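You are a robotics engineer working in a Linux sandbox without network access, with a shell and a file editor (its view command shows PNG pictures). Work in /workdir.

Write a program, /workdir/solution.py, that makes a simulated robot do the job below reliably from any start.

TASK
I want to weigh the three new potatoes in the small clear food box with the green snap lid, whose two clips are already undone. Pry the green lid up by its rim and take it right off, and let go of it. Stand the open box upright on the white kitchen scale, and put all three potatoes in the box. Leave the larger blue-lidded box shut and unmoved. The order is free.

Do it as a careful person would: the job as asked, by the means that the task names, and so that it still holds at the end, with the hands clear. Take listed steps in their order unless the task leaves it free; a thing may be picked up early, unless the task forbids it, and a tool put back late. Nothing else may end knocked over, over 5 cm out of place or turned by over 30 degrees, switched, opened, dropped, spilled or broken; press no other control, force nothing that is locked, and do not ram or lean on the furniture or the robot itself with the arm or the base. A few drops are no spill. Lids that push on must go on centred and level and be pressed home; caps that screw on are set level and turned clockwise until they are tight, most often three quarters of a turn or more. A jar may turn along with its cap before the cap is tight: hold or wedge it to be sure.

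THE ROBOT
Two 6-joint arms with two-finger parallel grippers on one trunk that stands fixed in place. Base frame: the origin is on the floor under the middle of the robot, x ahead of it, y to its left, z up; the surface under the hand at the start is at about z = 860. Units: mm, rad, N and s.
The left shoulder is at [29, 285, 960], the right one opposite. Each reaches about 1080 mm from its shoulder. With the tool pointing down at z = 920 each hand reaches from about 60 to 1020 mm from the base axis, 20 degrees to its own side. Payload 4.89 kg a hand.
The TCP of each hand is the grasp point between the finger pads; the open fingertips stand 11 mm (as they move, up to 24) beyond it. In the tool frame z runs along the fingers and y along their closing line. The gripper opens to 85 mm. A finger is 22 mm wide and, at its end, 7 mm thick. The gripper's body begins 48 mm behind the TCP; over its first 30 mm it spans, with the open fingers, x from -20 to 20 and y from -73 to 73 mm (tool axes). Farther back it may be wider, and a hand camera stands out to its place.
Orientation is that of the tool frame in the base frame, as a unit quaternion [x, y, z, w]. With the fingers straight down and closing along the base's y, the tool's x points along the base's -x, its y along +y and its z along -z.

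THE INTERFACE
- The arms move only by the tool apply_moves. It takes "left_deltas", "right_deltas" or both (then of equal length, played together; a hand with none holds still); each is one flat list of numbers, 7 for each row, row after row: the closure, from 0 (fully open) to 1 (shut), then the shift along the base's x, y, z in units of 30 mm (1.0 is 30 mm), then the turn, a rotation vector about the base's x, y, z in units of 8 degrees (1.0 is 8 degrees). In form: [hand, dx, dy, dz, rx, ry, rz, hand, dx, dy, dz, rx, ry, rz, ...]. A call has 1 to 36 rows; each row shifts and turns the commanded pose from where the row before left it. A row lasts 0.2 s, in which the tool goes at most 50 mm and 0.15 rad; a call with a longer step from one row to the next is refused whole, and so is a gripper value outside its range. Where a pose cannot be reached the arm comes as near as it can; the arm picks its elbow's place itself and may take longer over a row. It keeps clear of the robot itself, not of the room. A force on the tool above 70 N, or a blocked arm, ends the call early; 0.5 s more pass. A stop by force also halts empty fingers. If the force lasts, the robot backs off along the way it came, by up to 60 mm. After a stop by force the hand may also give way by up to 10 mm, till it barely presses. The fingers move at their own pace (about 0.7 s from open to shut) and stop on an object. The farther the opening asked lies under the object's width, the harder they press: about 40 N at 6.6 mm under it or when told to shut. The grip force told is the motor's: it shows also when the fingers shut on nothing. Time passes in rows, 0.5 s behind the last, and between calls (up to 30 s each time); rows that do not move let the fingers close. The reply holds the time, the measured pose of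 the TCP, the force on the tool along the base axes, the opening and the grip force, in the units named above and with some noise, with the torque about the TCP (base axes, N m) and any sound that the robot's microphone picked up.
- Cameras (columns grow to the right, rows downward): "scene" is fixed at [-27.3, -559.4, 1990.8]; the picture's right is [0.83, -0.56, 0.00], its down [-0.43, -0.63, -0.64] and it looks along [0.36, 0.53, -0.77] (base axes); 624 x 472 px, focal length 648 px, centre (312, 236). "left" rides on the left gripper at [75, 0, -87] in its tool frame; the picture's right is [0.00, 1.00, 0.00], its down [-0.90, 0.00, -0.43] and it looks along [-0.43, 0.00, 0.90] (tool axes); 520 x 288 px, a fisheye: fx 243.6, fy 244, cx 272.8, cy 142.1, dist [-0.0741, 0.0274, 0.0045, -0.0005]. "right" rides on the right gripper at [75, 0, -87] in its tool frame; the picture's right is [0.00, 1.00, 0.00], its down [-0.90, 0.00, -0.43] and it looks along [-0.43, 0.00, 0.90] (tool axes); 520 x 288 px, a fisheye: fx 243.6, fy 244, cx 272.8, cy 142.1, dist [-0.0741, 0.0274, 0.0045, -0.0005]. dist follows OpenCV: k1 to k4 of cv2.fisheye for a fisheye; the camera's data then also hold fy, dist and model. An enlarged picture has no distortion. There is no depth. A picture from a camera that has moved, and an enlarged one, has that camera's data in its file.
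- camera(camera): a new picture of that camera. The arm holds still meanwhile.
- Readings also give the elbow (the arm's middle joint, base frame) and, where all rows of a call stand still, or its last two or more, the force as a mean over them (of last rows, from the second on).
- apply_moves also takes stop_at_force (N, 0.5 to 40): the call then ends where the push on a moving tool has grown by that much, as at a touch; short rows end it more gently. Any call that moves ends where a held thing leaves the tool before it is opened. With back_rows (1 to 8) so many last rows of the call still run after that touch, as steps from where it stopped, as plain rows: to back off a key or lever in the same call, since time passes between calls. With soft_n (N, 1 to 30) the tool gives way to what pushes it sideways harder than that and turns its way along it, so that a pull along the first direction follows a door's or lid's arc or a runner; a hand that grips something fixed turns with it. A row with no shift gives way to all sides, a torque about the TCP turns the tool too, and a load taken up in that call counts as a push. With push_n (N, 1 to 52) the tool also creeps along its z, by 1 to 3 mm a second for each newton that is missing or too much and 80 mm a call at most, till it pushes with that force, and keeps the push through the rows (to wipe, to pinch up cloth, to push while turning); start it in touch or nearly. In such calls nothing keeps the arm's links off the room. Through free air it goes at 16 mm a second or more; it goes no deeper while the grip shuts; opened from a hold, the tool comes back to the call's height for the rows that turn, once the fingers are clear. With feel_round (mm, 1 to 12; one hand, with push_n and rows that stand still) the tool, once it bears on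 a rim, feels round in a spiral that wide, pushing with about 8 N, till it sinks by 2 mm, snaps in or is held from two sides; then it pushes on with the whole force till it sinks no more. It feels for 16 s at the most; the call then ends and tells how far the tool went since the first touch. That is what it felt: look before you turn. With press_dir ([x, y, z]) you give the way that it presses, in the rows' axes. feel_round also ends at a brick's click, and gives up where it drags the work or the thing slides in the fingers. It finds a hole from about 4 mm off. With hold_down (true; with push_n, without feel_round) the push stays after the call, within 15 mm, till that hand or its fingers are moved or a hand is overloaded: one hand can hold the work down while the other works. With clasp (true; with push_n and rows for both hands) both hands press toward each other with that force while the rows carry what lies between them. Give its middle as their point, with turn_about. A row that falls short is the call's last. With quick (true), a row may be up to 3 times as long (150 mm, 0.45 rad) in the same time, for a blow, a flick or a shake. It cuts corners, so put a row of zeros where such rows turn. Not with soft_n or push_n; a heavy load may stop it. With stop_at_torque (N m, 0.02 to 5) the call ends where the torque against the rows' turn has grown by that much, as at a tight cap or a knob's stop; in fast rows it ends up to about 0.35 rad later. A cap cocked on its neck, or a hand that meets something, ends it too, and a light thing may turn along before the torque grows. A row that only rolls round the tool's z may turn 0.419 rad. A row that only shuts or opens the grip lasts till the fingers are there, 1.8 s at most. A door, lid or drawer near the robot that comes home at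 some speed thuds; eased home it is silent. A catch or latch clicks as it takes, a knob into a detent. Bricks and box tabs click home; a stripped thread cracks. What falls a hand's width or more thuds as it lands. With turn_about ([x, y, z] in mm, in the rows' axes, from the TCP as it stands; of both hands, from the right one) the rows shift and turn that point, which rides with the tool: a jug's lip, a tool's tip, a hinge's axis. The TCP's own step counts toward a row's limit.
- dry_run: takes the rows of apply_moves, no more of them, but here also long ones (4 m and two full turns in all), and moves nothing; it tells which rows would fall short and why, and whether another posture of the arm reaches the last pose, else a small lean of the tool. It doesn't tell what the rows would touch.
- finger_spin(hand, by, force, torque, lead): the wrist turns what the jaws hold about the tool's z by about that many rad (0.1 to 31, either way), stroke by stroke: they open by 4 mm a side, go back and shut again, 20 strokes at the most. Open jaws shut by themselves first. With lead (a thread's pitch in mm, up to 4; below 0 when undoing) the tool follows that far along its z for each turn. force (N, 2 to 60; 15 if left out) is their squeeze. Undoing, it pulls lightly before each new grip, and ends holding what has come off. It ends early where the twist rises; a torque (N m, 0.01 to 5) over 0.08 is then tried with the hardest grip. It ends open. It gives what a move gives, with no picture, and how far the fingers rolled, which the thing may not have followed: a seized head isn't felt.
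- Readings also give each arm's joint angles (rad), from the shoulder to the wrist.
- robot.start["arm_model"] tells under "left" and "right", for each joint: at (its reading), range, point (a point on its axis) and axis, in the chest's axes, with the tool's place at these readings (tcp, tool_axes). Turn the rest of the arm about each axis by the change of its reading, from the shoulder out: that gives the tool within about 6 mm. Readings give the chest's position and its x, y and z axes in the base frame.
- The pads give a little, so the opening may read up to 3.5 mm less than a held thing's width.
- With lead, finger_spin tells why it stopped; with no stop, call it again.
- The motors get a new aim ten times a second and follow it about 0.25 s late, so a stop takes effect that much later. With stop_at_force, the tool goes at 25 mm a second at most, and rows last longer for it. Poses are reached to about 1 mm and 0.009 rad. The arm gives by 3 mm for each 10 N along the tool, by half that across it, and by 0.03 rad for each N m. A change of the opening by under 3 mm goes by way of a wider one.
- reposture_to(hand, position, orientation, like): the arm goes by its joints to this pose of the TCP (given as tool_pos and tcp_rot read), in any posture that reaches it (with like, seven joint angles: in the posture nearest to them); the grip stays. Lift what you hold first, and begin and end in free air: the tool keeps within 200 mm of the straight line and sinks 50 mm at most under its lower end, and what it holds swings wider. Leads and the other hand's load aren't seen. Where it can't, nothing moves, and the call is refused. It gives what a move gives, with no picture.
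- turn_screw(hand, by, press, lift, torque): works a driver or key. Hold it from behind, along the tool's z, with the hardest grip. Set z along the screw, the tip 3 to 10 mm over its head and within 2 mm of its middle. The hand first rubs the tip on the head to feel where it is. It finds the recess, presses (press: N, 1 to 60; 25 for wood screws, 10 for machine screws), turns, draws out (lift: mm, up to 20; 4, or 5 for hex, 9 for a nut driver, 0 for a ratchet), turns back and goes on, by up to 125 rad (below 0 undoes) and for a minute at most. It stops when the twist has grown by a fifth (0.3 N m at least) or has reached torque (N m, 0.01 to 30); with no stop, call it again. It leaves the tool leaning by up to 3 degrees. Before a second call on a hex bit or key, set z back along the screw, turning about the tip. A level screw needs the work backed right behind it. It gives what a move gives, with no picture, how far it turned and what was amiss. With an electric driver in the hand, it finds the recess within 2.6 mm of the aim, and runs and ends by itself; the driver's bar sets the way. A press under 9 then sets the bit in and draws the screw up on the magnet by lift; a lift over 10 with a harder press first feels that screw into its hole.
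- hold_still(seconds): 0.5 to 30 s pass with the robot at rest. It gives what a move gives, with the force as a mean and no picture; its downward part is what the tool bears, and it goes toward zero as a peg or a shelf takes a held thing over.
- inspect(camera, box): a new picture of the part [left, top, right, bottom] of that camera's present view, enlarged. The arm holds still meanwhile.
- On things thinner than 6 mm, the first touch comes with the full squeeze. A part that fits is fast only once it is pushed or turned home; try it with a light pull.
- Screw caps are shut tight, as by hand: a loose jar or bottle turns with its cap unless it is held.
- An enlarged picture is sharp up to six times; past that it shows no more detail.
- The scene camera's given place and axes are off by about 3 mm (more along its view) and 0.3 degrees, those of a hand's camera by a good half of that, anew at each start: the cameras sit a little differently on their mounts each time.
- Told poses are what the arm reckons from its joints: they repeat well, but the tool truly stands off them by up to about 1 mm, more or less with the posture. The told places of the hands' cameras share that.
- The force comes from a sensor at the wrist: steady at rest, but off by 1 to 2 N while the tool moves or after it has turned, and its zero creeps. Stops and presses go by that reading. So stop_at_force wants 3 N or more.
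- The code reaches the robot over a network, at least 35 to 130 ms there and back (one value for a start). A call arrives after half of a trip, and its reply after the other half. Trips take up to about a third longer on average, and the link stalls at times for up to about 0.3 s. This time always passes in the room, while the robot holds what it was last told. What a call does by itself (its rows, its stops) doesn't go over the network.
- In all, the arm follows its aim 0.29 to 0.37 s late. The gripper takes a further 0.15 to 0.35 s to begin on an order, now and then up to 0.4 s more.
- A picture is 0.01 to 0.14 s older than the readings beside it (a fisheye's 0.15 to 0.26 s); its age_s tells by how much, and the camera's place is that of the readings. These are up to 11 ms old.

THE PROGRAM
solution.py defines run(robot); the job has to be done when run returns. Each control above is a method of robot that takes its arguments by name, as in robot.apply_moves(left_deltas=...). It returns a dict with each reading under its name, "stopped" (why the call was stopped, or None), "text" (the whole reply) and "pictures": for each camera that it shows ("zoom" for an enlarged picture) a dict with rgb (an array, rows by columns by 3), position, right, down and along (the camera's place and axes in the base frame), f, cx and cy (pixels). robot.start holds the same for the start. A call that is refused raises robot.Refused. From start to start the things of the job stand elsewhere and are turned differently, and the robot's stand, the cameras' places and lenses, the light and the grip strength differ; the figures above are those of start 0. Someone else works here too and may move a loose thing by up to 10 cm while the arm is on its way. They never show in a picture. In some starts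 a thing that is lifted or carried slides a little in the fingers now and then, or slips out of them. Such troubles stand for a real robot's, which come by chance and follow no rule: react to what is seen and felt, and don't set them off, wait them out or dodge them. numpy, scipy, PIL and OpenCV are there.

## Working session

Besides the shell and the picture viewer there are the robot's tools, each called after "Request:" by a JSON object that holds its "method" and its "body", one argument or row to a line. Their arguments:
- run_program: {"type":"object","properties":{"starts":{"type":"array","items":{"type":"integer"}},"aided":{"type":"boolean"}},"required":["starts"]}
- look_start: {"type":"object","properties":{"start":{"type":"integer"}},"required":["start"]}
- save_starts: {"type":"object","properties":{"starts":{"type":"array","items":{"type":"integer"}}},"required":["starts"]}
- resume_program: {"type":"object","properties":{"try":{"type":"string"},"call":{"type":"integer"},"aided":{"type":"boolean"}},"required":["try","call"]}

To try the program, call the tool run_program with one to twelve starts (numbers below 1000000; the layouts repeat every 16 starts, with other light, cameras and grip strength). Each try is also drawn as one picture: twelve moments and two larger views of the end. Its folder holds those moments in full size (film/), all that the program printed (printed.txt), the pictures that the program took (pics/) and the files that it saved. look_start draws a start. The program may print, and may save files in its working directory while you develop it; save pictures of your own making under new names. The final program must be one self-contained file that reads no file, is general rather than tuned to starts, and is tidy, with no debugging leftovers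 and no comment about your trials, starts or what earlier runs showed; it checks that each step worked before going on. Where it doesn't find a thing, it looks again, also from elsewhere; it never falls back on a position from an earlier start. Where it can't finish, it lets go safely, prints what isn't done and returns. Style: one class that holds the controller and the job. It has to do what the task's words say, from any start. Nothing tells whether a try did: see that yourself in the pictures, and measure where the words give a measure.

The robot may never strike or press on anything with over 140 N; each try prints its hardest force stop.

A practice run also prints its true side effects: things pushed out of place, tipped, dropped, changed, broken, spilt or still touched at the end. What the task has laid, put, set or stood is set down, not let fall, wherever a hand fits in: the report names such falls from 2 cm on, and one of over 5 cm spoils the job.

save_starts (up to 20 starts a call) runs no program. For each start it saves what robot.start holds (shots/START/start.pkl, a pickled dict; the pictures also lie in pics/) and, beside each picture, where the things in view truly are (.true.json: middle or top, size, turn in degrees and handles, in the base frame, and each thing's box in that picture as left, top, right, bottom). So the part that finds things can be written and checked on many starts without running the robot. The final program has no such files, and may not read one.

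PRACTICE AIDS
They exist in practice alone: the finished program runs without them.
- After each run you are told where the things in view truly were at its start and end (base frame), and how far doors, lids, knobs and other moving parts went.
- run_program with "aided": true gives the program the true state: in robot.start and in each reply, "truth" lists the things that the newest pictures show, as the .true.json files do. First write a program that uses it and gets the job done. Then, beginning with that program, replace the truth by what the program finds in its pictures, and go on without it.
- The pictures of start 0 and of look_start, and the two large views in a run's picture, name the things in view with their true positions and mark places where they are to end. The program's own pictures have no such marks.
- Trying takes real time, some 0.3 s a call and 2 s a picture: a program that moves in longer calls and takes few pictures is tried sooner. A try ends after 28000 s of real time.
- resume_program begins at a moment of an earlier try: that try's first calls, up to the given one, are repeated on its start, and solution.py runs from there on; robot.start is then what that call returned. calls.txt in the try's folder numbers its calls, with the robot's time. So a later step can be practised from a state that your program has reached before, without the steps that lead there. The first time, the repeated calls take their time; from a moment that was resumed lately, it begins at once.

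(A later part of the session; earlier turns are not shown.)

```bash
cd /workdir && ls && cat p1.py
```

```text
aided.py
avg.py
base.py
dev.py
dm.py
dump.py
e1.py
e10.py
e11.py
e12.py
e13.py
e2.py
e3.py
e4.py
e5.py
e6.py
e7.py
e8.py
e9.py
foot.py
head.py
k.py
lg.sh
mont.py
p1.py
p1_old.py
p2.py
pics
rect.py
runs
shots
solution.py
start0
t2.py
t3.py
t4.py
t5.py
t6.py
tv.py
x0.py
x1.py
"""Opens the green-lidded food box, stands it on the kitchen scale and fills it with potatoes.

The right hand steadies the box while the left pries the lid off and lays it on the counter.
The left hand then carries the box and the potatoes. Things are found with the hand cameras.
Lengths are in mm. The place of a thing is (x, y, z of its underside, heading in rad).
"""
import cv2
import numpy as np
from scipy import ndimage
from scipy.optimize import minimize
from scipy.spatial.transform import Rotation

UP = np.array([0.0, 0.0, 1.0])
COUNTER_Z = 860.0
PAN_Z = COUNTER_Z + 18          # top of the scale
SEAT_Z = COUNTER_Z + 64         # hollow of the blue lid, in which the food box stands

# Outlines: half length, half width and corner radius.
LID = (85, 49, 30)
CLIPS = (110, 25, 2)
RIM = (81.5, 45.5, 28)
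MOUTH = (76, 39.5, 22)
FOOT = (70.5, 34.5, 18)
BLUE_LID = (96, 80, 28)
SCALE = (110, 85, 20)
POTATO = (26, 20, 20)

LID_SEAT = 51                   # from the underside of the box to that of its lid
LID_HEIGHT = 17
BOX_EDGES = ((59, (RIM, MOUTH)), (4, (FOOT,)))      # heights and outlines
PAN_OFFSET = 18                 # from the middle of the scale to that of its pan
POTATO_MIDDLE = 17
POTATO_AREA = 1600
POTATO_COUNT = 3

# Joint angles near the wanted postures; in each the forearm stays above the hand.
HANGING = (0.3, -0.2, 0, 1.8, 1.5, 1.57, 0.3)
STEADYING = (0.9, -0.1, 0, 2.1, 0, -2.4, 0.3)
PRYING = (0.2, 0.3, 0, 1.9, 0.5, 0, -1.57)
LAYING = (0, 0.3, 0, 1.8, 0.5, 0.5, -1.57)

CLEAR_Z = COUNTER_Z + 240       # a hand at this height passes over everything on the counter
RIGHT_PARKED = np.array([400.0, -540.0, 1250.0])


# ---------------------------------------------------------------- geometry

def heading(angle):
    return np.array([np.cos(angle), np.sin(angle), 0.0])


def fold(angle, about=0.0):
    """The direction of the same line that lies within a quarter turn of `about`."""
    return (angle - about + np.pi / 2) % np.pi - np.pi / 2 + about


def turn(axis, degrees):
    return Rotation.from_rotvec(axis * np.radians(degrees)).as_matrix()


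def axes(place):
    """The origin of a place, its lengthwise direction and the direction to its left."""
    return np.array(place[:3], float), heading(place[3]), heading(place[3] + np.pi / 2)


def to_base(place, points):
    """Points given as (along, left) or (along, left, up) of a place, in the base frame."""
    origin, along, left = axes(place)
    points = np.asarray(points, float)
    return origin + points @ np.array([along, left, UP])[:points.shape[-1]]


def to_local(place, points):
    origin, along, left = axes(place)
    return (np.asarray(points)[..., :2] - origin[:2]) @ np.array([along[:2], left[:2]]).T


def apart(a, b):
    return float(np.hypot(a[0] - b[0], a[1] - b[1]))


def outside(shape, points):
    """Signed distance of local points from a rounded rectangle."""
    beyond = np.abs(points) - np.array(shape[:2]) + shape[2]
    return np.linalg.norm(np.maximum(beyond, 0), axis=-1) + np.minimum(beyond.max(-1), 0) - shape[2]


def outline(shape, grow=0.0):
    """Local points round a rounded rectangle that is grown by so much on every side."""
    a, b, radius = shape[0] - shape[2], shape[1] - shape[2], shape[2] + grow
    quarter = [(a + radius, b * t) for t in (0.25, 0.75)]
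    quarter += [(a + radius * np.cos(t), b + radius * np.sin(t)) for t in np.linspace(0, np.pi / 2, 6)]
    quarter += [(a * t, b + radius) for t in (0.9, 0.7, 0.5, 0.3, 0.1)]
    return np.vstack([np.array(quarter) * sign for sign in ((1, 1), (-1, 1), (-1, -1), (1, -1))])


def grid(half, step):
    """A square of local points, indexed by x and then y."""
    line = np.arange(-(half // step), half // step + 1) * float(step)
    return np.stack(np.meshgrid(line, line, indexing="ij"), -1)


def tool_frame(z, x):
    """The tool's axes with its fingers along z and its camera toward x."""
    x = x - z * (x @ z)
    x = x / np.linalg.norm(x)
    return np.stack([x, np.cross(z, x), z], 1)


def pointing_down(angle=0.0):
    """Fingers down and closing across that heading; the camera looks along it."""
    return tool_frame(-UP, -heading(angle))


# ---------------------------------------------------------------- seeing

def project(view, points):
    """Pixel places of base-frame points in a hand camera's fisheye picture."""
    ray = points - np.asarray(view["position"])
    x, y, z = (ray @ np.asarray(view[name]) for name in ("right", "down", "along"))
    radius = np.hypot(x, y) + 1e-9
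    angle = np.minimum(np.arctan2(radius, z), 1.5)
    bent = angle * (1 + sum(k * angle ** (2 * i + 2) for i, k in enumerate(view["dist"]))) / radius
    return np.stack([view["cx"] + view["f"] * bent * x, view["cy"] + view["fy"] * bent * y], -1) - 0.5


def balanced(rgb):
    """The picture scaled so that its pale surfaces are white of brightness 1."""
    rgb = cv2.GaussianBlur(np.asarray(rgb, np.float32), (0, 0), 0.6) + 1
    high, low = rgb.max(-1), rgb.min(-1)
    bright = high > 0.55 * np.percentile(high, 90)
    paleness = low / high
    return rgb / np.median(rgb[bright & (paleness >= np.percentile(paleness[bright], 35))], axis=0)


def sample(view, points):
    """The colours seen at an array of points; black where they are out of view."""
    pixels = project(view, points).astype(np.float32)
    return cv2.remap(view["colour"], pixels[..., 0], pixels[..., 1], cv2.INTER_LINEAR)


def plan(view, near, z, half, step):
    """A level square round a point as seen from straight above: its colours and its points."""
    points = to_base((near[0], near[1], z, 0), grid(half, step))
    return sample(view, points), points


def tinted(colour, hues, saturation):
    hsv = cv2.cvtColor(colour, cv2.COLOR_RGB2HSV)
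    return (hsv[..., 0] > hues[0]) & (hsv[..., 0] < hues[1]) & (hsv[..., 1] > saturation) & (hsv[..., 2] > 0.13)


def is_green(colour):
    return tinted(colour, (90, 160), 0.22)


def is_blue(colour):
    return tinted(colour, (205, 250), 0.25)


def is_potato(colour):
    """Ochre, together with the paler highlights next to it."""
    return tinted(colour, (22, 58), 0.27) & ndimage.binary_dilation(tinted(colour, (22, 52), 0.4), iterations=5)


def is_pale(colour):
    return (colour.min(-1) > 0.4) & (colour.min(-1) > 0.86 * colour.max(-1))


def best_match(image, points, pattern, reach, angles, method=cv2.TM_CCORR):
    """Slides and turns a pattern, a function of local points, over a plan: the best score and place."""
    window = grid(reach, points[1, 0, 0] - points[0, 0, 0])
    best = (-np.inf, None)
    for angle in angles:
        kernel = pattern(to_local((0, 0, 0, angle), window)).astype(np.float32)
        _, score, _, (j, i) = cv2.minMaxLoc(cv2.matchTemplate(image.astype(np.float32), kernel, method))
        if score > best[0]:
            best = (score, np.append(points[i + len(window) // 2, j + len(window) // 2], angle))
    return best


def search(around, radius, span, feature, pattern, reach, method=cv2.TM_CCORR):
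    """Matches a pattern to a feature within so many mm and degrees of a place, coarsely and then finely."""
    for step, half, turns in ((2, radius, np.arange(-span, span + 1, 3)), (1, 6, np.arange(-3, 3.1, 0.5))):
        points = to_base((*around[:3], 0), grid(half + reach, step))
        score, around = best_match(feature(points, step), points, pattern, reach, around[3] + np.radians(turns),
                                   method)
    return score, around


def fit_lid(view, guess):
    """Fits the green lid's silhouette, starting from a guess: its place and how well it agrees (0 to 1)."""
    rings = ((0, 0), (0, 12), (-4, LID_HEIGHT))
    body = np.vstack([np.insert(outline(LID, grow), 2, z, axis=1) for grow, z in rings])
    clips = [np.array([(end * x, y, z) for x, z in ((80, 9), (80, 13), (109, 12), (109, 17)) for y in (-25, 25)])
             for end in (-1, 1)]

    def silhouette(place):
        canvas = np.zeros(green.shape, np.uint8)
        for part in [body] + clips:
            pixels = (project(view, to_base(place, part)) * 2 + 0.5) * 16
            cv2.fillConvexPoly(canvas, cv2.convexHull(pixels.astype(np.int32)), 1, shift=4)
        return canvas

    def shifted(change):
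        return guess + np.array([change[0], change[1], 0, change[2] / 80])

    green = is_green(cv2.resize(view["colour"], None, fx=2, fy=2)).astype(np.uint8)
    green &= cv2.dilate(silhouette(guess), np.ones((61, 61), np.uint8))
    green = ndimage.binary_fill_holes(green).astype(np.uint8)
    simplex = np.vstack([np.zeros(3), 4 * np.eye(3)])
    fit = minimize(lambda change: np.count_nonzero(silhouette(shifted(change)) != green), np.zeros(3),
                   method="Nelder-Mead", options={"initial_simplex": simplex, "xatol": 0.1, "fatol": 5})
    place = shifted(fit.x)
    area = np.count_nonzero(silhouette(place))
    return place, 1 - fit.fun / area if area > 2000 else 0.0


def find_lid(view, near, z, radius):
    """The place of the green lid if it lies level with its underside at z, else None."""
    def feature(points, step):
        return is_green(sample(view, points))

    def pattern(local):
        distance = np.minimum(outside(LID, local), outside(CLIPS, local))
        return 2.0 * (distance < 0) - (distance < 12)

    area, place = search((*near[:2], z + 12, 0), radius, 90, feature, pattern, 126)
    if area < 8000:
        return None
    place, agreement = fit_lid(view, np.array([place[0], place[1], z, fold(place[3])]))
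    return place if agreement > 0.75 else None


def find_blue_box(view, near, radius):
    """The place of the blue lid, which the green one may partly hide, or None."""
    def feature(points, step):
        colour = sample(view, points)
        return 1.0 * is_blue(colour) - is_pale(colour)

    def pattern(local):
        distance = outside(BLUE_LID, local)
        return np.where(np.abs(distance) < 14, -np.sign(distance), 0)

    score, place = search((*near[:2], SEAT_Z - 3, 0), radius, 90, feature, pattern, 132)
    return place if score > 6000 else None


def find_scale(view, near, radius):
    """The scale's place, from its display and tare button; its heading leads from them to the pan."""
    def feature(points, step):
        grey = np.log(sample(view, points)[..., 0] + 0.1)
        return np.minimum(grey - cv2.morphologyEx(grey, cv2.MORPH_CLOSE, np.ones((36 // step + 1,) * 2)), 0)

    def pattern(local):
        display = outside((11.5, 29.5, 1), local - (0, 17)) < 0
        button = np.linalg.norm(local - (0, -38), axis=-1) < 9
        return -0.5 * display - 1.0 * button

    score, strip = search((*near[:2], PAN_Z, 0), radius, 180, feature, pattern, 52, cv2.TM_CCOEFF_NORMED)
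    red, green, blue = np.median(sample(view, to_base(strip, outline((8, 26, 1))[None] + (0, 17)))[0], axis=0)
    if score < 0.55 or green < 1.03 * max(red, blue):
        return None
    return np.append(to_base(strip, (86, 17, COUNTER_Z - PAN_Z)), strip[3])


def fine_edges(colour, step):
    """The directions of the edges on pale or blue ground, however faint, as complex numbers of twice the angle."""
    shade = cv2.GaussianBlur(np.log(colour + 0.1), (0, 0), 1 / step)
    layers = np.dstack([shade.mean(-1), 2.5 * (shade[..., 2] - shade[..., 0])])
    slopes = (np.gradient(layers, axis=0) + 1j * np.gradient(layers, axis=1)) / step
    ground = ndimage.binary_erosion(colour[..., 2] > np.maximum(0.86 * colour.max(-1), 0.33), iterations=4 // step)
    return ground * (slopes ** 2).sum(-1) / ((np.abs(slopes) ** 2).sum(-1) + 0.002 ** 2)


def match_box(view, around, radius, span):
    """The likeliest place of the open box near a place, and how clearly its rim and floor show (0 to 1)."""
    def feature(points, step):
        levels = [fine_edges(sample(view, points + UP * height), step) for height, _ in BOX_EDGES]
        edges = np.dstack([*np.real(levels), *np.imag(levels)])
        return edges - cv2.GaussianBlur(edges, (0, 0), 6 / step)

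    def ring(distance):
        return (np.gradient(distance, axis=0) + 1j * np.gradient(distance, axis=1)) ** 2 * np.exp(-distance ** 2 / 2)

    def pattern(local):
        levels = [sum(ring(outside(shape, local)) for shape in shapes) for _, shapes in BOX_EDGES]
        return np.dstack([*np.real(levels), *np.imag(levels)]) / np.abs(levels).sum()

    score, place = search(around, radius, span, feature, pattern, 92)
    place[3] = fold(place[3])
    return place, score


def split(points, count):
    """Divides the points of a blob among so many things that touch one another."""
    middle = points.mean(0)
    lengthwise = (points - middle) @ np.linalg.eigh(np.cov(points.T))[1][:, 1]
    parts = np.array_split(points[np.argsort(lengthwise)], count)
    for _ in range(8):
        owner = np.argmin([np.linalg.norm(points - part.mean(0), axis=1) for part in parts], axis=0)
        parts = [points[owner == k] for k in np.unique(owner)]
    return parts


def find_potatoes(view, near, z, radius):
    """The places of the potatoes that lie on the level z within a square round a point."""
    step = 1.5
    colour, points = plan(view, near, z + POTATO_MIDDLE, radius, step)
    skin = ndimage.binary_fill_holes(is_potato(colour)).astype(np.uint8)
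    skin = cv2.morphologyEx(skin, cv2.MORPH_OPEN, cv2.getStructuringElement(cv2.MORPH_ELLIPSE, (15, 15)))
    ground = is_pale(colour) | is_blue(colour) | is_green(colour)
    count, labels = cv2.connectedComponents(skin)
    found = []
    for label in range(1, count):
        blob = labels == label
        ray = points[blob].mean(0) - view["position"]
        slant = np.hypot(1, 0.75 * np.hypot(ray[0], ray[1]) / ray[2])
        size = blob.sum() * step ** 2 / slant / POTATO_AREA
        if not 0.6 < size < POTATO_COUNT + 0.5:
            continue
        gap = cv2.distanceTransform((~blob).astype(np.uint8), cv2.DIST_L2, 3) * step
        depth = cv2.distanceTransform(blob.astype(np.uint8), cv2.DIST_L2, 3).max() * step
        if ground[(gap > 7) & (gap < 15)].mean() < 0.45 or depth > 30:
            continue
        for part in split(points[blob][:, :2], round(size)):
            long_axis = np.linalg.eigh(np.cov(part.T))[1][:, 1]
            found.append(np.array([*part.mean(0), z, fold(np.arctan2(long_axis[1], long_axis[0]))]))
    return found
```

```bash
cd /workdir && cat p2.py
```

```text
# ---------------------------------------------------------------- controller and job

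class WeighPotatoes:
    """Moves the hands and does the job. A step that fails raises RuntimeError and is begun afresh."""

    def __init__(self, robot):
        self.robot = robot
        self.reading = robot.start
        self.aim = {hand: self.pose(hand) for hand in ("left", "right")}
        self.width = {"left": 85.0, "right": 85.0}
        self.lid = self.box = self.blue_box = self.scale = None
        self.loose = []         # places of the potatoes outside the box
        self.boxed = []         # those in it, as (along, left) of the box
        self.bad_grips = []     # places and headings at which the fingers met something
        self.picked_at = None   # pose at which the left hand took up what it carries
        self.lid_is_off = False
        self.box_is_placed = False

    # ------------------------------------------------------------ moving

    def pose(self, hand):
        return (np.array(self.reading[hand + "_tool_pos"], float),
                Rotation.from_quat(self.reading[hand + "_tcp_rot"]).as_matrix())

    def force(self, hand):
        return np.array(self.reading[hand + "_ft_force"], float)

    def holds(self, hand, least=3, most=84):
        return self.width[hand] == 0 and least < self.reading[hand + "_grip_width"] < most

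    def is_flat(self, hand):
        return self.aim[hand][1][2, 2] > -0.7

    def move(self, hand, *poses, step=40, swing=0.12, touch=None):
        """Goes through the poses in straight lines; tells whether a touch of `touch` N ended the move."""
        position, frame = self.aim[hand]
        rows = []
        for goal, goal_frame in poses:
            shift = goal - position
            twist = Rotation.from_matrix(goal_frame @ frame.T).as_rotvec()
            count = int(np.ceil(max(1, np.linalg.norm(shift) / step, np.linalg.norm(twist) / swing)))
            rows += [[1 - self.width[hand] / 85, *(shift / count / 30), *(np.degrees(twist) / count / 8)]] * count
            position, frame = goal, goal_frame
        options = {} if touch is None else {"stop_at_force": touch}
        for first in range(0, len(rows), 36):
            options[hand + "_deltas"] = np.ravel(rows[first:first + 36]).tolist()
            self.reading = self.robot.apply_moves(**options)
            self.aim[hand] = self.pose(hand)
            stopped = self.reading["stopped"]
            if stopped and touch and "changed by" in stopped:
                return True
            if stopped or "out of reach" in self.reading["text"]:
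                raise RuntimeError(stopped or f"the {hand} hand could not reach its goal")
        if np.linalg.norm(self.aim[hand][0] - position) > 12:
            raise RuntimeError(f"the {hand} hand fell short of its goal")
        self.aim[hand] = (position, frame)
        return False

    def shift(self, hand, by, **options):
        position, frame = self.aim[hand]
        return self.move(hand, (position + by, frame), **options)

    def rise(self, hand, z, **options):
        if self.aim[hand][0][2] < z - 1:
            self.shift(hand, UP * (z - self.aim[hand][0][2]), **options)

    def travel(self, hand, position, frame, **options):
        """Goes across at the height of the higher end."""
        start, start_frame = self.aim[hand]
        z = min(max(start[2], position[2]), CLEAR_Z)
        self.move(hand, (np.append(start[:2], max(start[2], z)), start_frame),
                  (np.append(position[:2], max(position[2], z)), frame), (position, frame), **options)

    def grip(self, hand, width):
        self.width[hand] = min(width, 85.0)
        self.move(hand, self.aim[hand])

    def let_go(self, hand, by):
        self.grip(hand, self.reading[hand + "_grip_width"] + by)

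    def reposture(self, hand, poses, like):
        """Goes by the joints to the first of the poses to which the arm finds a way."""
        for position, frame in poses:
            try:
                self.reading = self.robot.reposture_to(
                    hand=hand, position=position.tolist(), like=list(like),
                    orientation=Rotation.from_matrix(frame).as_quat().tolist())
            except self.robot.Refused:
                continue
            self.aim[hand] = self.pose(hand) if self.reading["stopped"] else (position, frame)
            joints = self.reading[hand + "_joint angles"]
            if self.reading["stopped"]:
                raise RuntimeError(self.reading["stopped"])
            if self.is_flat(hand) and np.sin(joints[1] + joints[3] - joints[4]) < 0:
                raise RuntimeError(f"the {hand} forearm would hang below the hand")
            return
        raise RuntimeError(f"the {hand} arm found no way to its next posture")

    # ------------------------------------------------------------ looking

    def look(self, hand):
        view = dict(self.robot.camera(camera=hand)["pictures"][hand])
        view["colour"] = balanced(view["rgb"])
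        return view

    def look_down(self, hand, x, y, z):
        self.travel(hand, np.array([x, y, z]), pointing_down())
        return self.look(hand)

    def level_at(self, point):
        """The height on which a thing at that point would rest."""
        for place, shape, z in ((self.blue_box, BLUE_LID, SEAT_Z), (self.scale, SCALE, PAN_Z)):
            if place is not None and outside(shape, to_local(place, point)) < 0:
                return z
        return COUNTER_Z

    def in_box(self, point):
        return outside(RIM, to_local(self.box, point)) < 0

    def potatoes_in(self, view, near=None, radius=380):
        """The potatoes outside the box that a picture shows."""
        near = view["position"] if near is None else near
        return [place for z in (COUNTER_Z, PAN_Z, SEAT_Z) for place in find_potatoes(view, near, z, radius)
                if self.level_at(place) == z and not self.in_box(place)]

    def note_potatoes(self, view):
        seen = self.potatoes_in(view)
        self.loose = seen + [old for old in self.loose if all(apart(old, new) > 30 for new in seen)]

    def find_closed_box(self):
        """Finds the green lid and the blue box, and leaves the right hand above them."""
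        for hand, spot in (("right", None), ("left", None), ("right", (450, -200)), ("right", (380, -420)),
                           ("left", (450, 150))):
            view = self.look(hand) if spot is None else self.look_down(hand, *spot, 1260)
            lid = find_lid(view, view["position"], SEAT_Z + LID_SEAT, 360)
            if lid is None:
                continue
            self.travel("left", np.array([lid[0] - 90, lid[1] + 380, 1200]), pointing_down())
            for _ in range(3):
                view = self.look_down("right", lid[0] - 25, lid[1], CLEAR_Z + 30)
                lid, before = find_lid(view, lid, lid[2], 130), lid
                if lid is None:
                    break
                self.blue_box = find_blue_box(view, lid, 110)
                if apart(lid, before) < 20 and self.blue_box is not None:
                    self.set_lid(lid)
                    self.note_potatoes(view)
                    return
        raise RuntimeError("the green-lidded box was not found on the blue one")

    def set_lid(self, lid):
        self.lid, self.box = lid, lid - (0, 0, LID_SEAT, 0)

    def find_scale(self):
        """Finds the scale with the left hand's camera and returns the picture that shows it."""
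        x, y = self.blue_box[:2] + (170, 280) if self.scale is None else self.scale[:2]
        for dx, dy in ((-60, 0), (-130, 60), (0, -60), (0, 140), (-160, -60)):
            view = self.look_down("left", x + dx, y + dy, CLEAR_Z + 50)
            scale = find_scale(view, view["position"], 280)
            if scale is not None:
                self.scale = scale
                return view
        raise RuntimeError("the scale was not found")

    def locate_box(self, view):
        """Updates the open box's place from a picture; tells whether the picture shows it."""
        matches = []
        for z in sorted((COUNTER_Z, PAN_Z, SEAT_Z), key=lambda z: z != self.box[2]):
            place, score = match_box(view, (*self.box[:2], z, 0), 130, 90)
            if self.level_at(place) == z:
                matches.append((score, place))
                if score > 0.22:
                    break
        score, place = max(matches, key=lambda match: match[0], default=(0, None))
        if score > 0.165:
            self.box = place
        return score > 0.165

    def across_box(self):
        """Fingers down and closing along the length of the box."""
        return pointing_down(fold(self.box[3] + np.pi / 2, -0.8))

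    def find_open_box(self):
        """Finds the open box from where the left fingers don't hide it; returns the picture that shows it."""
        self.rise("left", SEAT_Z + 70, step=25)
        for ahead, aside, up in ((50, 0, 170), (50, 50, 200), (40, -40, 230), (50, 0, 180)):
            before, frame = self.box, self.across_box()
            self.move("left", (before[:3] + frame @ (-ahead, aside, -up), frame), step=30)
            view = self.look("left")
            if self.locate_box(view) and apart(self.box, before) < 30:
                return view
        raise RuntimeError("the open box was not found standing upright")

    # ------------------------------------------------------------ the lid

    @staticmethod
    def pinch_pose(lid, pitch, along=0.0, out=0.0, up=0.0):
        """The left hand's pose, nose down by `pitch` degrees, with its lower pad 5 mm under the lid's left rim."""
        _, lengthwise, left = axes(lid)
        frame = tool_frame(turn(lengthwise, pitch) @ -left, -lengthwise)
        return to_base(lid, (5 + along, LID[1] + out, up)) - frame @ (0, 8.7, 19), frame

    def steadying_pose(self, along, up):
        """The right hand's pose at the near end of the box, nearly level so that it passes under the clip."""
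        _, lengthwise, left = axes(self.box)
        return to_base(self.box, (along, 0, up)), tool_frame(turn(left, 11) @ lengthwise, UP)

    def take_lid_off(self):
        self.find_closed_box()
        ground = self.look_down("left", self.box[0] - 90, self.box[1] + 380, 1200)
        self.note_potatoes(self.find_scale())
        self.note_potatoes(ground)
        self.steady_box()
        self.pinch_rim()
        self.pry()
        self.lay_lid_down(ground)
        self.park_right()

    def steady_box(self):
        """Grips the box below its lid with the right hand."""
        self.reposture("right", [self.steadying_pose(along, up) for up in (170, 220) for along in (-105, -70)],
                       STEADYING)
        for _ in range(3):
            lid = find_lid(self.look("right"), self.lid, self.lid[2], 130)
            if lid is None:
                break
            if apart(lid, self.lid) > 7 or abs(lid[3] - self.lid[3]) > 0.03:
                self.set_lid(lid)
            self.move("right", self.steadying_pose(-105, 150), self.steadying_pose(-105, 22), step=25)
            lid, agreement = fit_lid(self.look("right"), self.lid)
            if agreement > 0.85 and abs(to_local(self.lid, lid)[1]) < 4 and apart(lid, self.lid) < 12:
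                if self.move("right", self.steadying_pose(-40, 21.5), touch=8):
                    raise RuntimeError("the right fingers met something beside the box")
                self.grip("right", 0)
                lid, agreement = fit_lid(self.look("right"), self.lid)
                if not self.holds("right", 72) or agreement < 0.8:
                    raise RuntimeError("the right hand has no firm hold of the box")
                centred = (to_local(self.lid, lid)[0], to_local(self.lid, self.pose("right")[0])[1])
                self.set_lid(np.append(to_base(self.lid, centred), self.lid[3]))
                return
            self.move("right", self.steadying_pose(-105, 170))
        raise RuntimeError("the box is no longer where it was seen")

    def pinch_rim(self):
        """Slides the left fingers over the rim until the right hand feels them on the wall, backs off and shuts."""
        self.move("left", self.pinch_pose(self.lid, 35, along=35, out=135, up=135))
        self.reposture("left", [self.pinch_pose(self.lid, 0, out=out, up=up)
                                for up in (110, 160) for out in (25, 0)], PRYING)
        self.width["left"] = 32
        self.move("left", self.pinch_pose(self.lid, 10, out=25, up=4))
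        self.move("left", self.pinch_pose(self.lid, 10, out=2), step=6)
        at_rest, left = self.force("right"), axes(self.lid)[2]
        for depth in range(4, 17, 2):
            self.move("left", self.pinch_pose(self.lid, 10, out=-depth), step=3)
            push = (at_rest - self.force("right")) @ left
            if push > 2:
                break
        else:
            raise RuntimeError("the left fingers did not feel the box")
        wall = depth - push / 1.15      # the held box gives way by about 1 mm for each newton
        self.lid[:3] += left * (5.3 - wall)
        self.move("left", self.pinch_pose(self.lid, 10), step=4)
        self.grip("left", 0)
        if not self.holds("left", 14, 21):
            raise RuntimeError("the left fingers missed the rim")

    def pry(self):
        """Lifts the rim till the lid pops, tips the far side up off the box, and draws the lid away."""
        for up in (4.5, 6.5, 8.5, 10.5):
            self.move("left", self.pinch_pose(self.lid, 10 + up * 0.65, up=up), step=1.5)
            if "pop" in str(self.reading.get("heard")):
                break
        self.move("left", self.pinch_pose(self.lid, 10, up=4), step=3)
        for pitch in (-7, -10.5):
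            self.move("left", self.pinch_pose(self.lid, pitch, up=4), step=3, swing=0.06)
            at_rest = self.force("right")
            self.move("left", self.pinch_pose(self.lid, pitch, out=8, up=4), step=3)
            if (self.force("right") - at_rest) @ axes(self.lid)[2] < 4.5:
                break
            self.move("left", self.pinch_pose(self.lid, pitch, up=4), step=3)
        else:
            self.move("left", self.pinch_pose(self.lid, 8, up=2), step=3, swing=0.06)
            raise RuntimeError("the lid is still caught on the box")
        self.lid_is_off = True
        self.move("left", self.pinch_pose(self.lid, -3, out=11, up=14), self.pinch_pose(self.lid, 0, out=20, up=15),
                  step=6)
        self.move("left", self.pinch_pose(self.lid, 0, 30, 20, 18), self.pinch_pose(self.lid, 0, 30, 20, 70), step=20)
        self.swing_left_round()

    def swing_left_round(self):
        """Takes the level left hand through its straight wrist, to where it can go on in straight lines."""
        position = self.aim["left"][0]
        frame = self.pinch_pose((0, 0, 0, np.radians(-30)), 0)[1]
        self.reposture("left", [(position + by, frame) for by in ((10, 100, 0), (10, 100, 50), (40, 50, 80))], LAYING)

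    def free_ground(self, view):
        """A function that tells how far points lie from anything but bare counter."""
        step = 4
        colour, points = plan(view, view["position"], COUNTER_Z, 440, step)
        free = ndimage.binary_closing(is_pale(colour), iterations=2)
        things = [(self.scale, SCALE), (self.blue_box, BLUE_LID)] + [(place, POTATO) for place in self.loose]
        for place, shape in things:
            free &= outside(shape, to_local(place, points)) > 0
        free &= to_local(self.box, points)[..., 1] > 70
        shoulder = self.robot.start["arm_model"]["left"]["point"][0]
        free &= np.linalg.norm(points[..., :2] - shoulder[:2], axis=-1) > 215
        room = ndimage.distance_transform_edt(free) * step
        return lambda at: ndimage.map_coordinates(room, np.moveaxis((at - points[0, 0])[..., :2] / step, -1, 0),
                                                  order=1)

    def choose_lid_spot(self, ground):
        """The place on the counter that has the most room for the lid and for the flat hand beside it."""
        room = self.free_ground(ground)
        lid = np.vstack([outline(LID), outline(CLIPS), grid(40, 20).reshape(-1, 2) * (2, 1)])
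        fingers = np.array([(5 + x, y) for x in (-14, 14) for y in range(60, 135, 15)])
        links = np.array([(5 + x, y) for x in (-20, 0, 20) for y in range(135, 200, 15)])
        middles = to_base((*ground["position"][:2], COUNTER_Z, 0), grid(320, 8).reshape(-1, 2))
        middles = middles[room(middles) > 40]
        best = (-np.inf, None)
        for angle in np.radians((-30, -45, -60, -75, -90)):
            turned = (0, 0, 0, angle)
            margin = room(middles[:, None] + to_base(turned, np.vstack([lid, fingers]))).min(1)
            wrist = middles + to_base(turned, (0, 285))
            score = np.minimum(margin, 40) - 0.01 * np.linalg.norm(middles - self.box[:3], axis=1) + angle
            score += 1.5 * np.minimum(room(middles[:, None] + to_base(turned, links)).min(1), 12)
            # Tall things stand behind the scale and to its right, so the wrist keeps away from there.
            allowed = (margin > 4) & (wrist[:, 0] < self.scale[0] + 30) & (wrist[:, 1] > self.scale[1] - 30)
            if allowed.any() and score[allowed].max() > best[0]:
                best = (score[allowed].max(), np.append(middles[allowed][score[allowed].argmax()], angle))
        if best[1] is None:
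            raise RuntimeError("there is no free place for the lid")
        return best[1]

    def lay_lid_down(self, ground):
        spot = self.choose_lid_spot(ground)
        self.move("left", self.pinch_pose(spot, 15, up=150), step=30)
        self.note_potatoes(self.look("left"))
        if any(outside(LID, to_local(spot, place)) < 30 for place in self.loose):
            spot = self.choose_lid_spot(ground)
            self.move("left", self.pinch_pose(spot, 15, up=150), step=30)
        self.lid = spot
        self.move("left", self.pinch_pose(spot, 25, up=48), step=25)
        self.move("left", self.pinch_pose(spot, 25, up=27), step=4, touch=6)
        self.grip("left", 26)
        self.move("left", self.pinch_pose(spot, 25, out=18, up=27), step=4)
        self.move("left", self.pinch_pose(spot, 40, out=25, up=220))

    def park_right(self):
        """Lets go of the box, if held, and takes the right hand out of the way."""
        if self.is_flat("right"):
            if self.aim["right"][0][2] < SEAT_Z + 60:
                self.grip("right", 85)
                self.move("right", self.steadying_pose(-105, 22), step=12)
            self.rise("right", SEAT_Z + 170)
            above = self.box[:3] + (-10, -40, 260)
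            self.reposture("right", [(above + by, pointing_down()) for by in ((0, 0, 0), (40, -60, 50))], HANGING)
        self.travel("right", RIGHT_PARKED, pointing_down())

    # ------------------------------------------------------------ gripping from above

    def clearance(self, place, width, skip=None):
        """The room left round the fingers and their links with the TCP at a place, opened to that width."""
        things = [(self.blue_box, (*BLUE_LID[:2], 5), 68), (self.scale, SCALE, 18), (self.box, RIM, 61),
                  (self.lid, LID, LID_HEIGHT), (self.lid, CLIPS, LID_HEIGHT)]
        things += [(potato, POTATO, 34) for potato in self.loose]
        room = np.inf
        for part, lowest in (((11, width / 2 + 13, 1), -24), ((20, width / 2 + 35, 1), 12)):
            points = to_base(place, outline(part))
            for thing, shape, height in things:
                if thing is not skip and thing[2] + height > place[2] + lowest:
                    room = min(room, outside(shape, to_local(thing, points)).min())
        return room

    def take_up(self, least, most, name):
        self.picked_at = self.aim["left"]
        self.grip("left", 0)
        if not self.holds("left", least, most):
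            raise RuntimeError(f"the fingers did not close on {name}")

    # ------------------------------------------------------------ the box

    def pan(self):
        return np.append(to_base(self.scale, (PAN_OFFSET, 0, PAN_Z - COUNTER_Z)), fold(self.scale[3], self.box[3]))

    def box_is_on_pan(self):
        foot = to_local(self.pan(), to_base(self.box, outline((62, 28, 20))))
        return self.box[2] == PAN_Z and (np.abs(foot) < (76, 70)).all()

    @staticmethod
    def wall_pose(box, side, up):
        """The left hand's pose astride a long wall of the box, leaning so that the box hangs level."""
        frame = turn(axes(box)[1], -5 * side) @ pointing_down(box[3])
        return to_base(box, (0, 42 * side, 62 + up)), frame

    def carry_box(self):
        def room(side):
            return self.clearance(np.append(self.wall_pose(self.box, side, 0)[0], self.box[3]), 35, self.box)

        side = 1 if room(1) > min(8, room(-1)) else -1
        self.width["left"] = 35
        self.travel("left", *self.wall_pose(self.box, side, 40))
        before = self.box
        if not self.locate_box(self.look("left")) or apart(before, self.box) > 10:
            raise RuntimeError("the box is no longer where it was seen")
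        if self.move("left", self.wall_pose(self.box, side, 30), self.wall_pose(self.box, side, 0), touch=6):
            raise RuntimeError("the fingers met something above the box's wall")
        self.take_up(3, 14, "the box's wall")

        lifted = self.box + (0, 0, 16, 0)
        lifted[2] = max(lifted[2], PAN_Z + 30)
        self.move("left", self.wall_pose(lifted, side, 0), step=10)
        for share in (0.5, 0.8):
            above = self.pan()
            above[2] = lifted[2]
            lifted += (above - lifted) * share
            self.move("left", self.wall_pose(lifted, side, 0), step=25)
            scale = find_scale(self.look("left"), self.scale, 220)
            if scale is not None and apart(scale, self.scale) > 6:
                self.scale = scale
        pan = self.pan()
        self.move("left", self.wall_pose(pan, side, lifted[2] - PAN_Z), self.wall_pose(pan, side, 22), step=20)
        if not self.move("left", self.wall_pose(pan, side, -6), step=2, touch=4):
            raise RuntimeError("the box did not come down on the scale")
        self.box = pan
        self.grip("left", 30)
        self.shift("left", UP * 60)

    # ------------------------------------------------------------ the potatoes

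    def survey_potatoes(self):
        """Looks over the counter, from one spot after another, until a potato shows outside the box."""
        x, y = self.blue_box[:2]
        spots = [(-100, 250), (110, 90), (-120, 0), (-60, 480), (170, 330), (-40, -150)]
        for dx, dy in spots[:1] if len(self.boxed) >= POTATO_COUNT else spots:
            self.note_potatoes(self.look_down("left", x + dx, y + dy, 1190))
            if self.loose:
                return

    def potato_grip(self, potato):
        """The best place of the TCP on a potato, and the opening: across it if there is room for that."""
        def option(angle):
            askew = abs(fold(angle - potato[3]))
            place, width = np.append(potato[:3] + UP * 30, angle), 64 + 10 * np.sin(askew)
            room = self.clearance(place, width, potato)
            tried = sum(apart(bad, place) < 25 and abs(fold(bad[3] - angle)) < 0.4 for bad in self.bad_grips)
            return 3 * min(room, 6) + 0.5 * min(room, 16) - 10 * askew - 25 * tried, place, width

        return max((option(fold(potato[3] + by)) for by in np.radians(range(0, 180, 6))), key=lambda o: o[0])[1:]

    def sight_potato(self, potato):
        """Looks again at a potato below the hand: its new place, or None if it has gone."""
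        seen = self.potatoes_in(self.look("left"), potato, 190)
        self.loose = seen + [old for old in self.loose
                             if old is not potato and all(apart(old, new) > 30 for new in seen)]
        nearest = min(seen, key=lambda place: apart(place, potato), default=None)
        return nearest if nearest is not None and apart(nearest, potato) < 25 else None

    def pick_potato(self):
        """Takes up the nearest potato; tells whether it was still there."""
        potato = min(self.loose, key=lambda place: apart(place, self.box))
        self.width["left"] = 70
        self.travel("left", np.append(potato[:2], CLEAR_Z - 20), pointing_down())
        for up in (110, 40):
            potato = self.sight_potato(potato)
            if potato is None:
                return False
            place, self.width["left"] = self.potato_grip(potato)
            frame = pointing_down(place[3])
            self.move("left", (np.append(place[:2], self.aim["left"][0][2]), frame))
            self.lower_fingers(place, up)
        potato = self.sight_potato(potato)
        if potato is None or apart(potato, place) > 8:
            return False
        place[:2] = potato[:2]
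        self.lower_fingers(place, 0)
        self.loose = [other for other in self.loose if other is not potato]
        self.take_up(26, 58, "the potato")
        return True

    def lower_fingers(self, place, up):
        if self.move("left", (place[:3] + UP * up, pointing_down(place[3])), touch=8):
            self.bad_grips.append(place)
            raise RuntimeError("the hand met something on its way down")

    def put_potato_in(self):
        """Sets the held potato down in the emptiest part of the box, with the fingers closing lengthwise."""
        self.find_open_box()
        slot = max(range(38, -39, -2), key=lambda x: min((apart(p, (x, 0)) for p in self.boxed), default=0))
        outward = slot / 38 if abs(slot) > 14 else 0
        frame = turn(axes(self.box)[2], -16 * outward) @ self.across_box()

        def pose(inward, up):
            return to_base(self.box, (slot - inward * outward, 0, 21 + up)) - 13 * frame[:, 2], frame

        self.move("left", pose(12, 85), step=30)
        self.move("left", pose(12, 14), pose(0, 6), pose(0, -3), step=4, touch=5)
        if self.aim["left"][0][2] > pose(0, 42)[0][2]:
            raise RuntimeError("the potato did not go down into the box")
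        self.let_go("left", 7)
        self.move("left", pose(20, 90), step=15)

    # ------------------------------------------------------------ the job

    def next_step(self):
        """Looks at how things stand and does what comes next; tells whether the job is done."""
        if not self.lid_is_off:
            self.take_lid_off()
            return False
        view = self.find_open_box()
        scale = find_scale(view, self.scale, 220)
        if scale is None:
            self.find_scale()
        else:
            self.scale = scale
        inside = find_potatoes(view, self.box, self.box[2] + 4, 130)
        self.boxed = [to_local(self.box, place) for place in inside if self.in_box(place)]
        self.box_is_placed = self.box_is_on_pan()
        if not self.box_is_placed:
            self.carry_box()
            return False
        for _ in range(8):
            if not self.loose:
                self.survey_potatoes()
            if not self.loose:
                break
            if self.pick_potato():
                self.put_potato_in()
                return False
        if len(self.boxed) < POTATO_COUNT:
            raise RuntimeError("no further potato was found")
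        return True

    def clear_hands(self):
        """Sets down what the left hand carries, lets go with both hands and takes them up and away."""
        if self.is_flat("left"):
            self.grip("left", 32)
            self.shift("left", -25 * self.aim["left"][1][:, 2], step=6)
            self.rise("left", CLEAR_Z)
            if self.reading["left_joint angles"][5] < 0.3:
                self.move("left", (self.aim["left"][0], self.pinch_pose(self.box, 0)[1]), swing=0.06)
                self.swing_left_round()
        else:
            if self.holds("left"):
                position, frame = self.picked_at
                self.travel("left", position + UP * 25, frame, step=25)
                self.move("left", self.picked_at, step=3, touch=5)
            if self.width["left"] == 0:
                self.let_go("left", 20)
            self.rise("left", CLEAR_Z)
        self.park_right()

    def run(self):
        troubles = (RuntimeError, self.robot.Refused)
        setbacks = 0
        for _ in range(24):
            try:
                if self.next_step():
                    print("Done: the lid is off, and the box stands on the scale with the three potatoes in it.")
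                    return
            except troubles as trouble:
                print("Setback:", trouble)
                setbacks += 1
                try:
                    self.clear_hands()
                except troubles as further:
                    print("Setback while clearing the hands:", further)
                if setbacks >= 8:
                    break
        steps = {"taking the lid off": self.lid_is_off, "standing the box on the scale": self.box_is_placed,
                 "putting all three potatoes in the box": len(self.boxed) >= POTATO_COUNT}
        print("Not done:", "; ".join(name for name, done in steps.items() if not done) or "the last check")


def run(robot):
    WeighPotatoes(robot).run()
```

```bash
cd /workdir && cat dev.py x0.py x1.py dm.py; ls runs
```

```text
class Dev(WeighPotatoes):
    def line(self, hand, what):
        import sys
        r = self.reading; f = sys._getframe(2); names = []
        while f and len(names) < 2:
            if f.f_code.co_name not in ('shift', 'travel', 'grip', 'rise', 'let_go', 'look_down'): names.append(f.f_code.co_name)
            f = f.f_back
        q = lambda v: ','.join(f'{x:.0f}' if abs(x) > 30 else f'{x:.1f}' for x in v)
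        print(f"{r['clock']:.0f} {names[0]} {what} {hand[0]} {q(r[hand+'_tool_pos'])} F {q(r[hand+'_ft_force'])} w {r[hand+'_grip_width']}", ('RF ' + q(r['right_ft_force'])) if self.width['right'] == 0 else '', r.get('heard', ''), (r['stopped'] or '')[24:70], [l for l in r['text'].split('\n') if 'leant' in l] or '', file=self.logf, flush=True)
    def move(self, hand, *a, **k):
        try: return super().move(hand, *a, **k)
        finally: self.line(hand, 'mv')
    def reposture(self, hand, *a, **k):
        try: return super().reposture(hand, *a, **k)
        finally: self.line(hand, 'repo')
    def look(self, hand):
        import pickle, sys
        v = super().look(hand); self.n = getattr(self, 'n', -1) + 1
        f = sys._getframe(1); name = f.f_code.co_name if f.f_code.co_name != 'look_down' else f.f_back.f_code.co_name
        pickle.dump({k: x for k, x in v.items() if k != 'colour'}, open(f'd{self.n:02d}_{name}.pkl', 'wb'))
        print('  look', self.n, name, file=self.logf); return v


def run(robot):
    import builtins
    Dev.logf = open('log.txt', 'w'); np.set_printoptions(precision=2, suppress=True)
    def short(x):
        if isinstance(x, (tuple, list)): return '(' + ' '.join(short(y) for y in x) + ')'
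        if isinstance(x, np.ndarray) and x.shape == (4,): return f'[{x[0]:.0f},{x[1]:.0f},{x[2]:.0f},{np.degrees(x[3]):.0f}]'
        return f'{x:.2f}' if isinstance(x, (float, np.floating)) else str(x)
    def wrap(fn):
        def w(*a, **k):
            r = fn(*a, **k); print('    ', fn.__name__, short(r), file=Dev.logf, flush=True); return r
        return w
    g = WeighPotatoes.run.__globals__
    for n in ('fit_lid', 'find_blue_box', 'find_scale', 'match_box'): g[n] = wrap(g[n])
    for n in ('potatoes_in', 'choose_lid_spot', 'potato_grip'): setattr(Dev, n, wrap(getattr(Dev, n)))
    def pr(*a, **k):
        builtins.print(*a, **k)
        if 'file' not in k: builtins.print('>>>', *a, file=Dev.logf, flush=True)
    g['print'] = pr
    job = Dev(robot)
    if 'experiment' in g: g['experiment'](job)
    else: job.run()

def held(job):
    job.width={'left':0,'right':0}
    p,R=job.pose('left');a=np.arctan2(-R[1,0],-R[0,0])
    o=p+R@(0,8.7,19)-5*heading(a)-49*heading(a+np.pi/2);job.set_lid(np.append(o,a))
def snap(job,tag,cam='right',box=None):
    import pickle
    r=job.robot.camera(camera=cam) if box is None else job.robot.inspect(camera=cam,box=box)
    v=r['pictures'][cam if box is None else 'zoom'];job.k=getattr(job,'k',-1)+1
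    pickle.dump(v,open(f'x{job.k:02d}_{tag}.pkl','wb'))
    print('   snap',tag,' | '.join(f"{t['name'][-6:]} {t['centre']} {t['yaw']}/{t['tilt']} {t['foot_top_z']}" for t in r.get('truth',[]) if 'tilt' in t and (t['name']=='food box' or t['name']=='lid' and t['size'][0]<180)),file=Dev.logf,flush=True)
def experiment(job):
    held(job);L=job.lid.copy();log=Dev.logf;Dev.line=lambda *a:None
    def st(cam=True):
        r=job.reading;s=f"w{r['left_grip_width']} RF{r['right_ft_force'][1:]+r['right_wrist_torque'][:cam]}{r.get('heard','')}".replace(', ',',')
        if cam:t=[t for t in job.robot.camera(camera='right')['truth'] if t['name']=='lid' and t['size'][0]<180][0];s+=f" tilt {t['tilt']} {t['foot_top_z'][0]:.0f}"
        print(s,end=' | ',file=log,flush=True)
    P=lambda p,out=0,up=0:job.pinch_pose(L,p,out=out-D,up=up)
    D=0;job.move('left',P(12.9,up=4.5),step=1.5);job.move('left',P(10,up=1.5),step=3)
    for rep in range(2):
      for D0,p0 in ((1,10),(2,10),(3,10),(4,10),(0,5),(1,5),(2,5),(3,5),(4,5),(0,0),(1,0),(3,0)):
        try:
            D=0;job.grip('left',32);job.move('left',P(10,out=2),step=3);f0=job.force('right')[1];F=[]
            for d in range(4,14):
                job.move('left',P(10,out=-d),step=3);F.append(round(f0-job.force('right')[1],1))
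                if F[-1]>2:break
            L[1]-=d-F[-1]/1.15-5.3;D=D0
            print('\n',p0,D,round(L[1],1),end=': ',file=log)
            job.move('left',P(p0),step=3);job.grip('left',0)
            job.move('left',P(p0+2.9,up=4.5),step=1.5);st(0)
            job.move('left',P(p0,up=2+.15*p0),P(-9.5,up=1.5),step=3,swing=.06);st()
            job.move('left',P(-9.5,up=3,out=7),step=3);st(0)
            job.move('left',P(-9.5,up=2),P(3,up=2),step=3,swing=.06)
        except RuntimeError as e: print(e,file=log)
import sys,pickle,cv2,numpy as np
cols=int(sys.argv[1]);ims=[]
for f in sys.argv[2:]:
    p=pickle.load(open(f,'rb'));i=cv2.resize(np.ascontiguousarray(np.asarray(p['rgb'])[:,:,::-1]),(520,288))
    cv2.putText(i,f.replace('runs/','')[:-4],(3,12),0,.45,(0,0,255),1);ims.append(i)
while len(ims)%cols: ims.append(np.zeros_like(ims[0]))
cv2.imwrite('/tmp/m.png',np.vstack([np.hstack(ims[k:k+cols]) for k in range(0,len(ims),cols)]))
002_start2
003_start8
004_start8
005_start8
006_start8
007_start8
008_start8
009_start1
010_start8
011_start8
012_start3
013_start3
014_start3
015_start3
016_start3
017_start3
018_start3
019_start5
020_start5
021_start0
021_start1
021_start10
021_start11
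021_start12
021_start13
021_start2
021_start4
021_start6
021_start7
021_start8
021_start9
022_start4
023_start4
024_start16
025_start17
025_start18
025_start19
025_start20
025_start21
025_start22
025_start23
025_start24
025_start29
025_start30
026_start24
027_start100009
027_start200010
027_start24
027_start300011
027_start400012
027_start500015
027_start600001
027_start700008
028_start100009
029_start100009
030_start100009
031_start100009
032_start24
```

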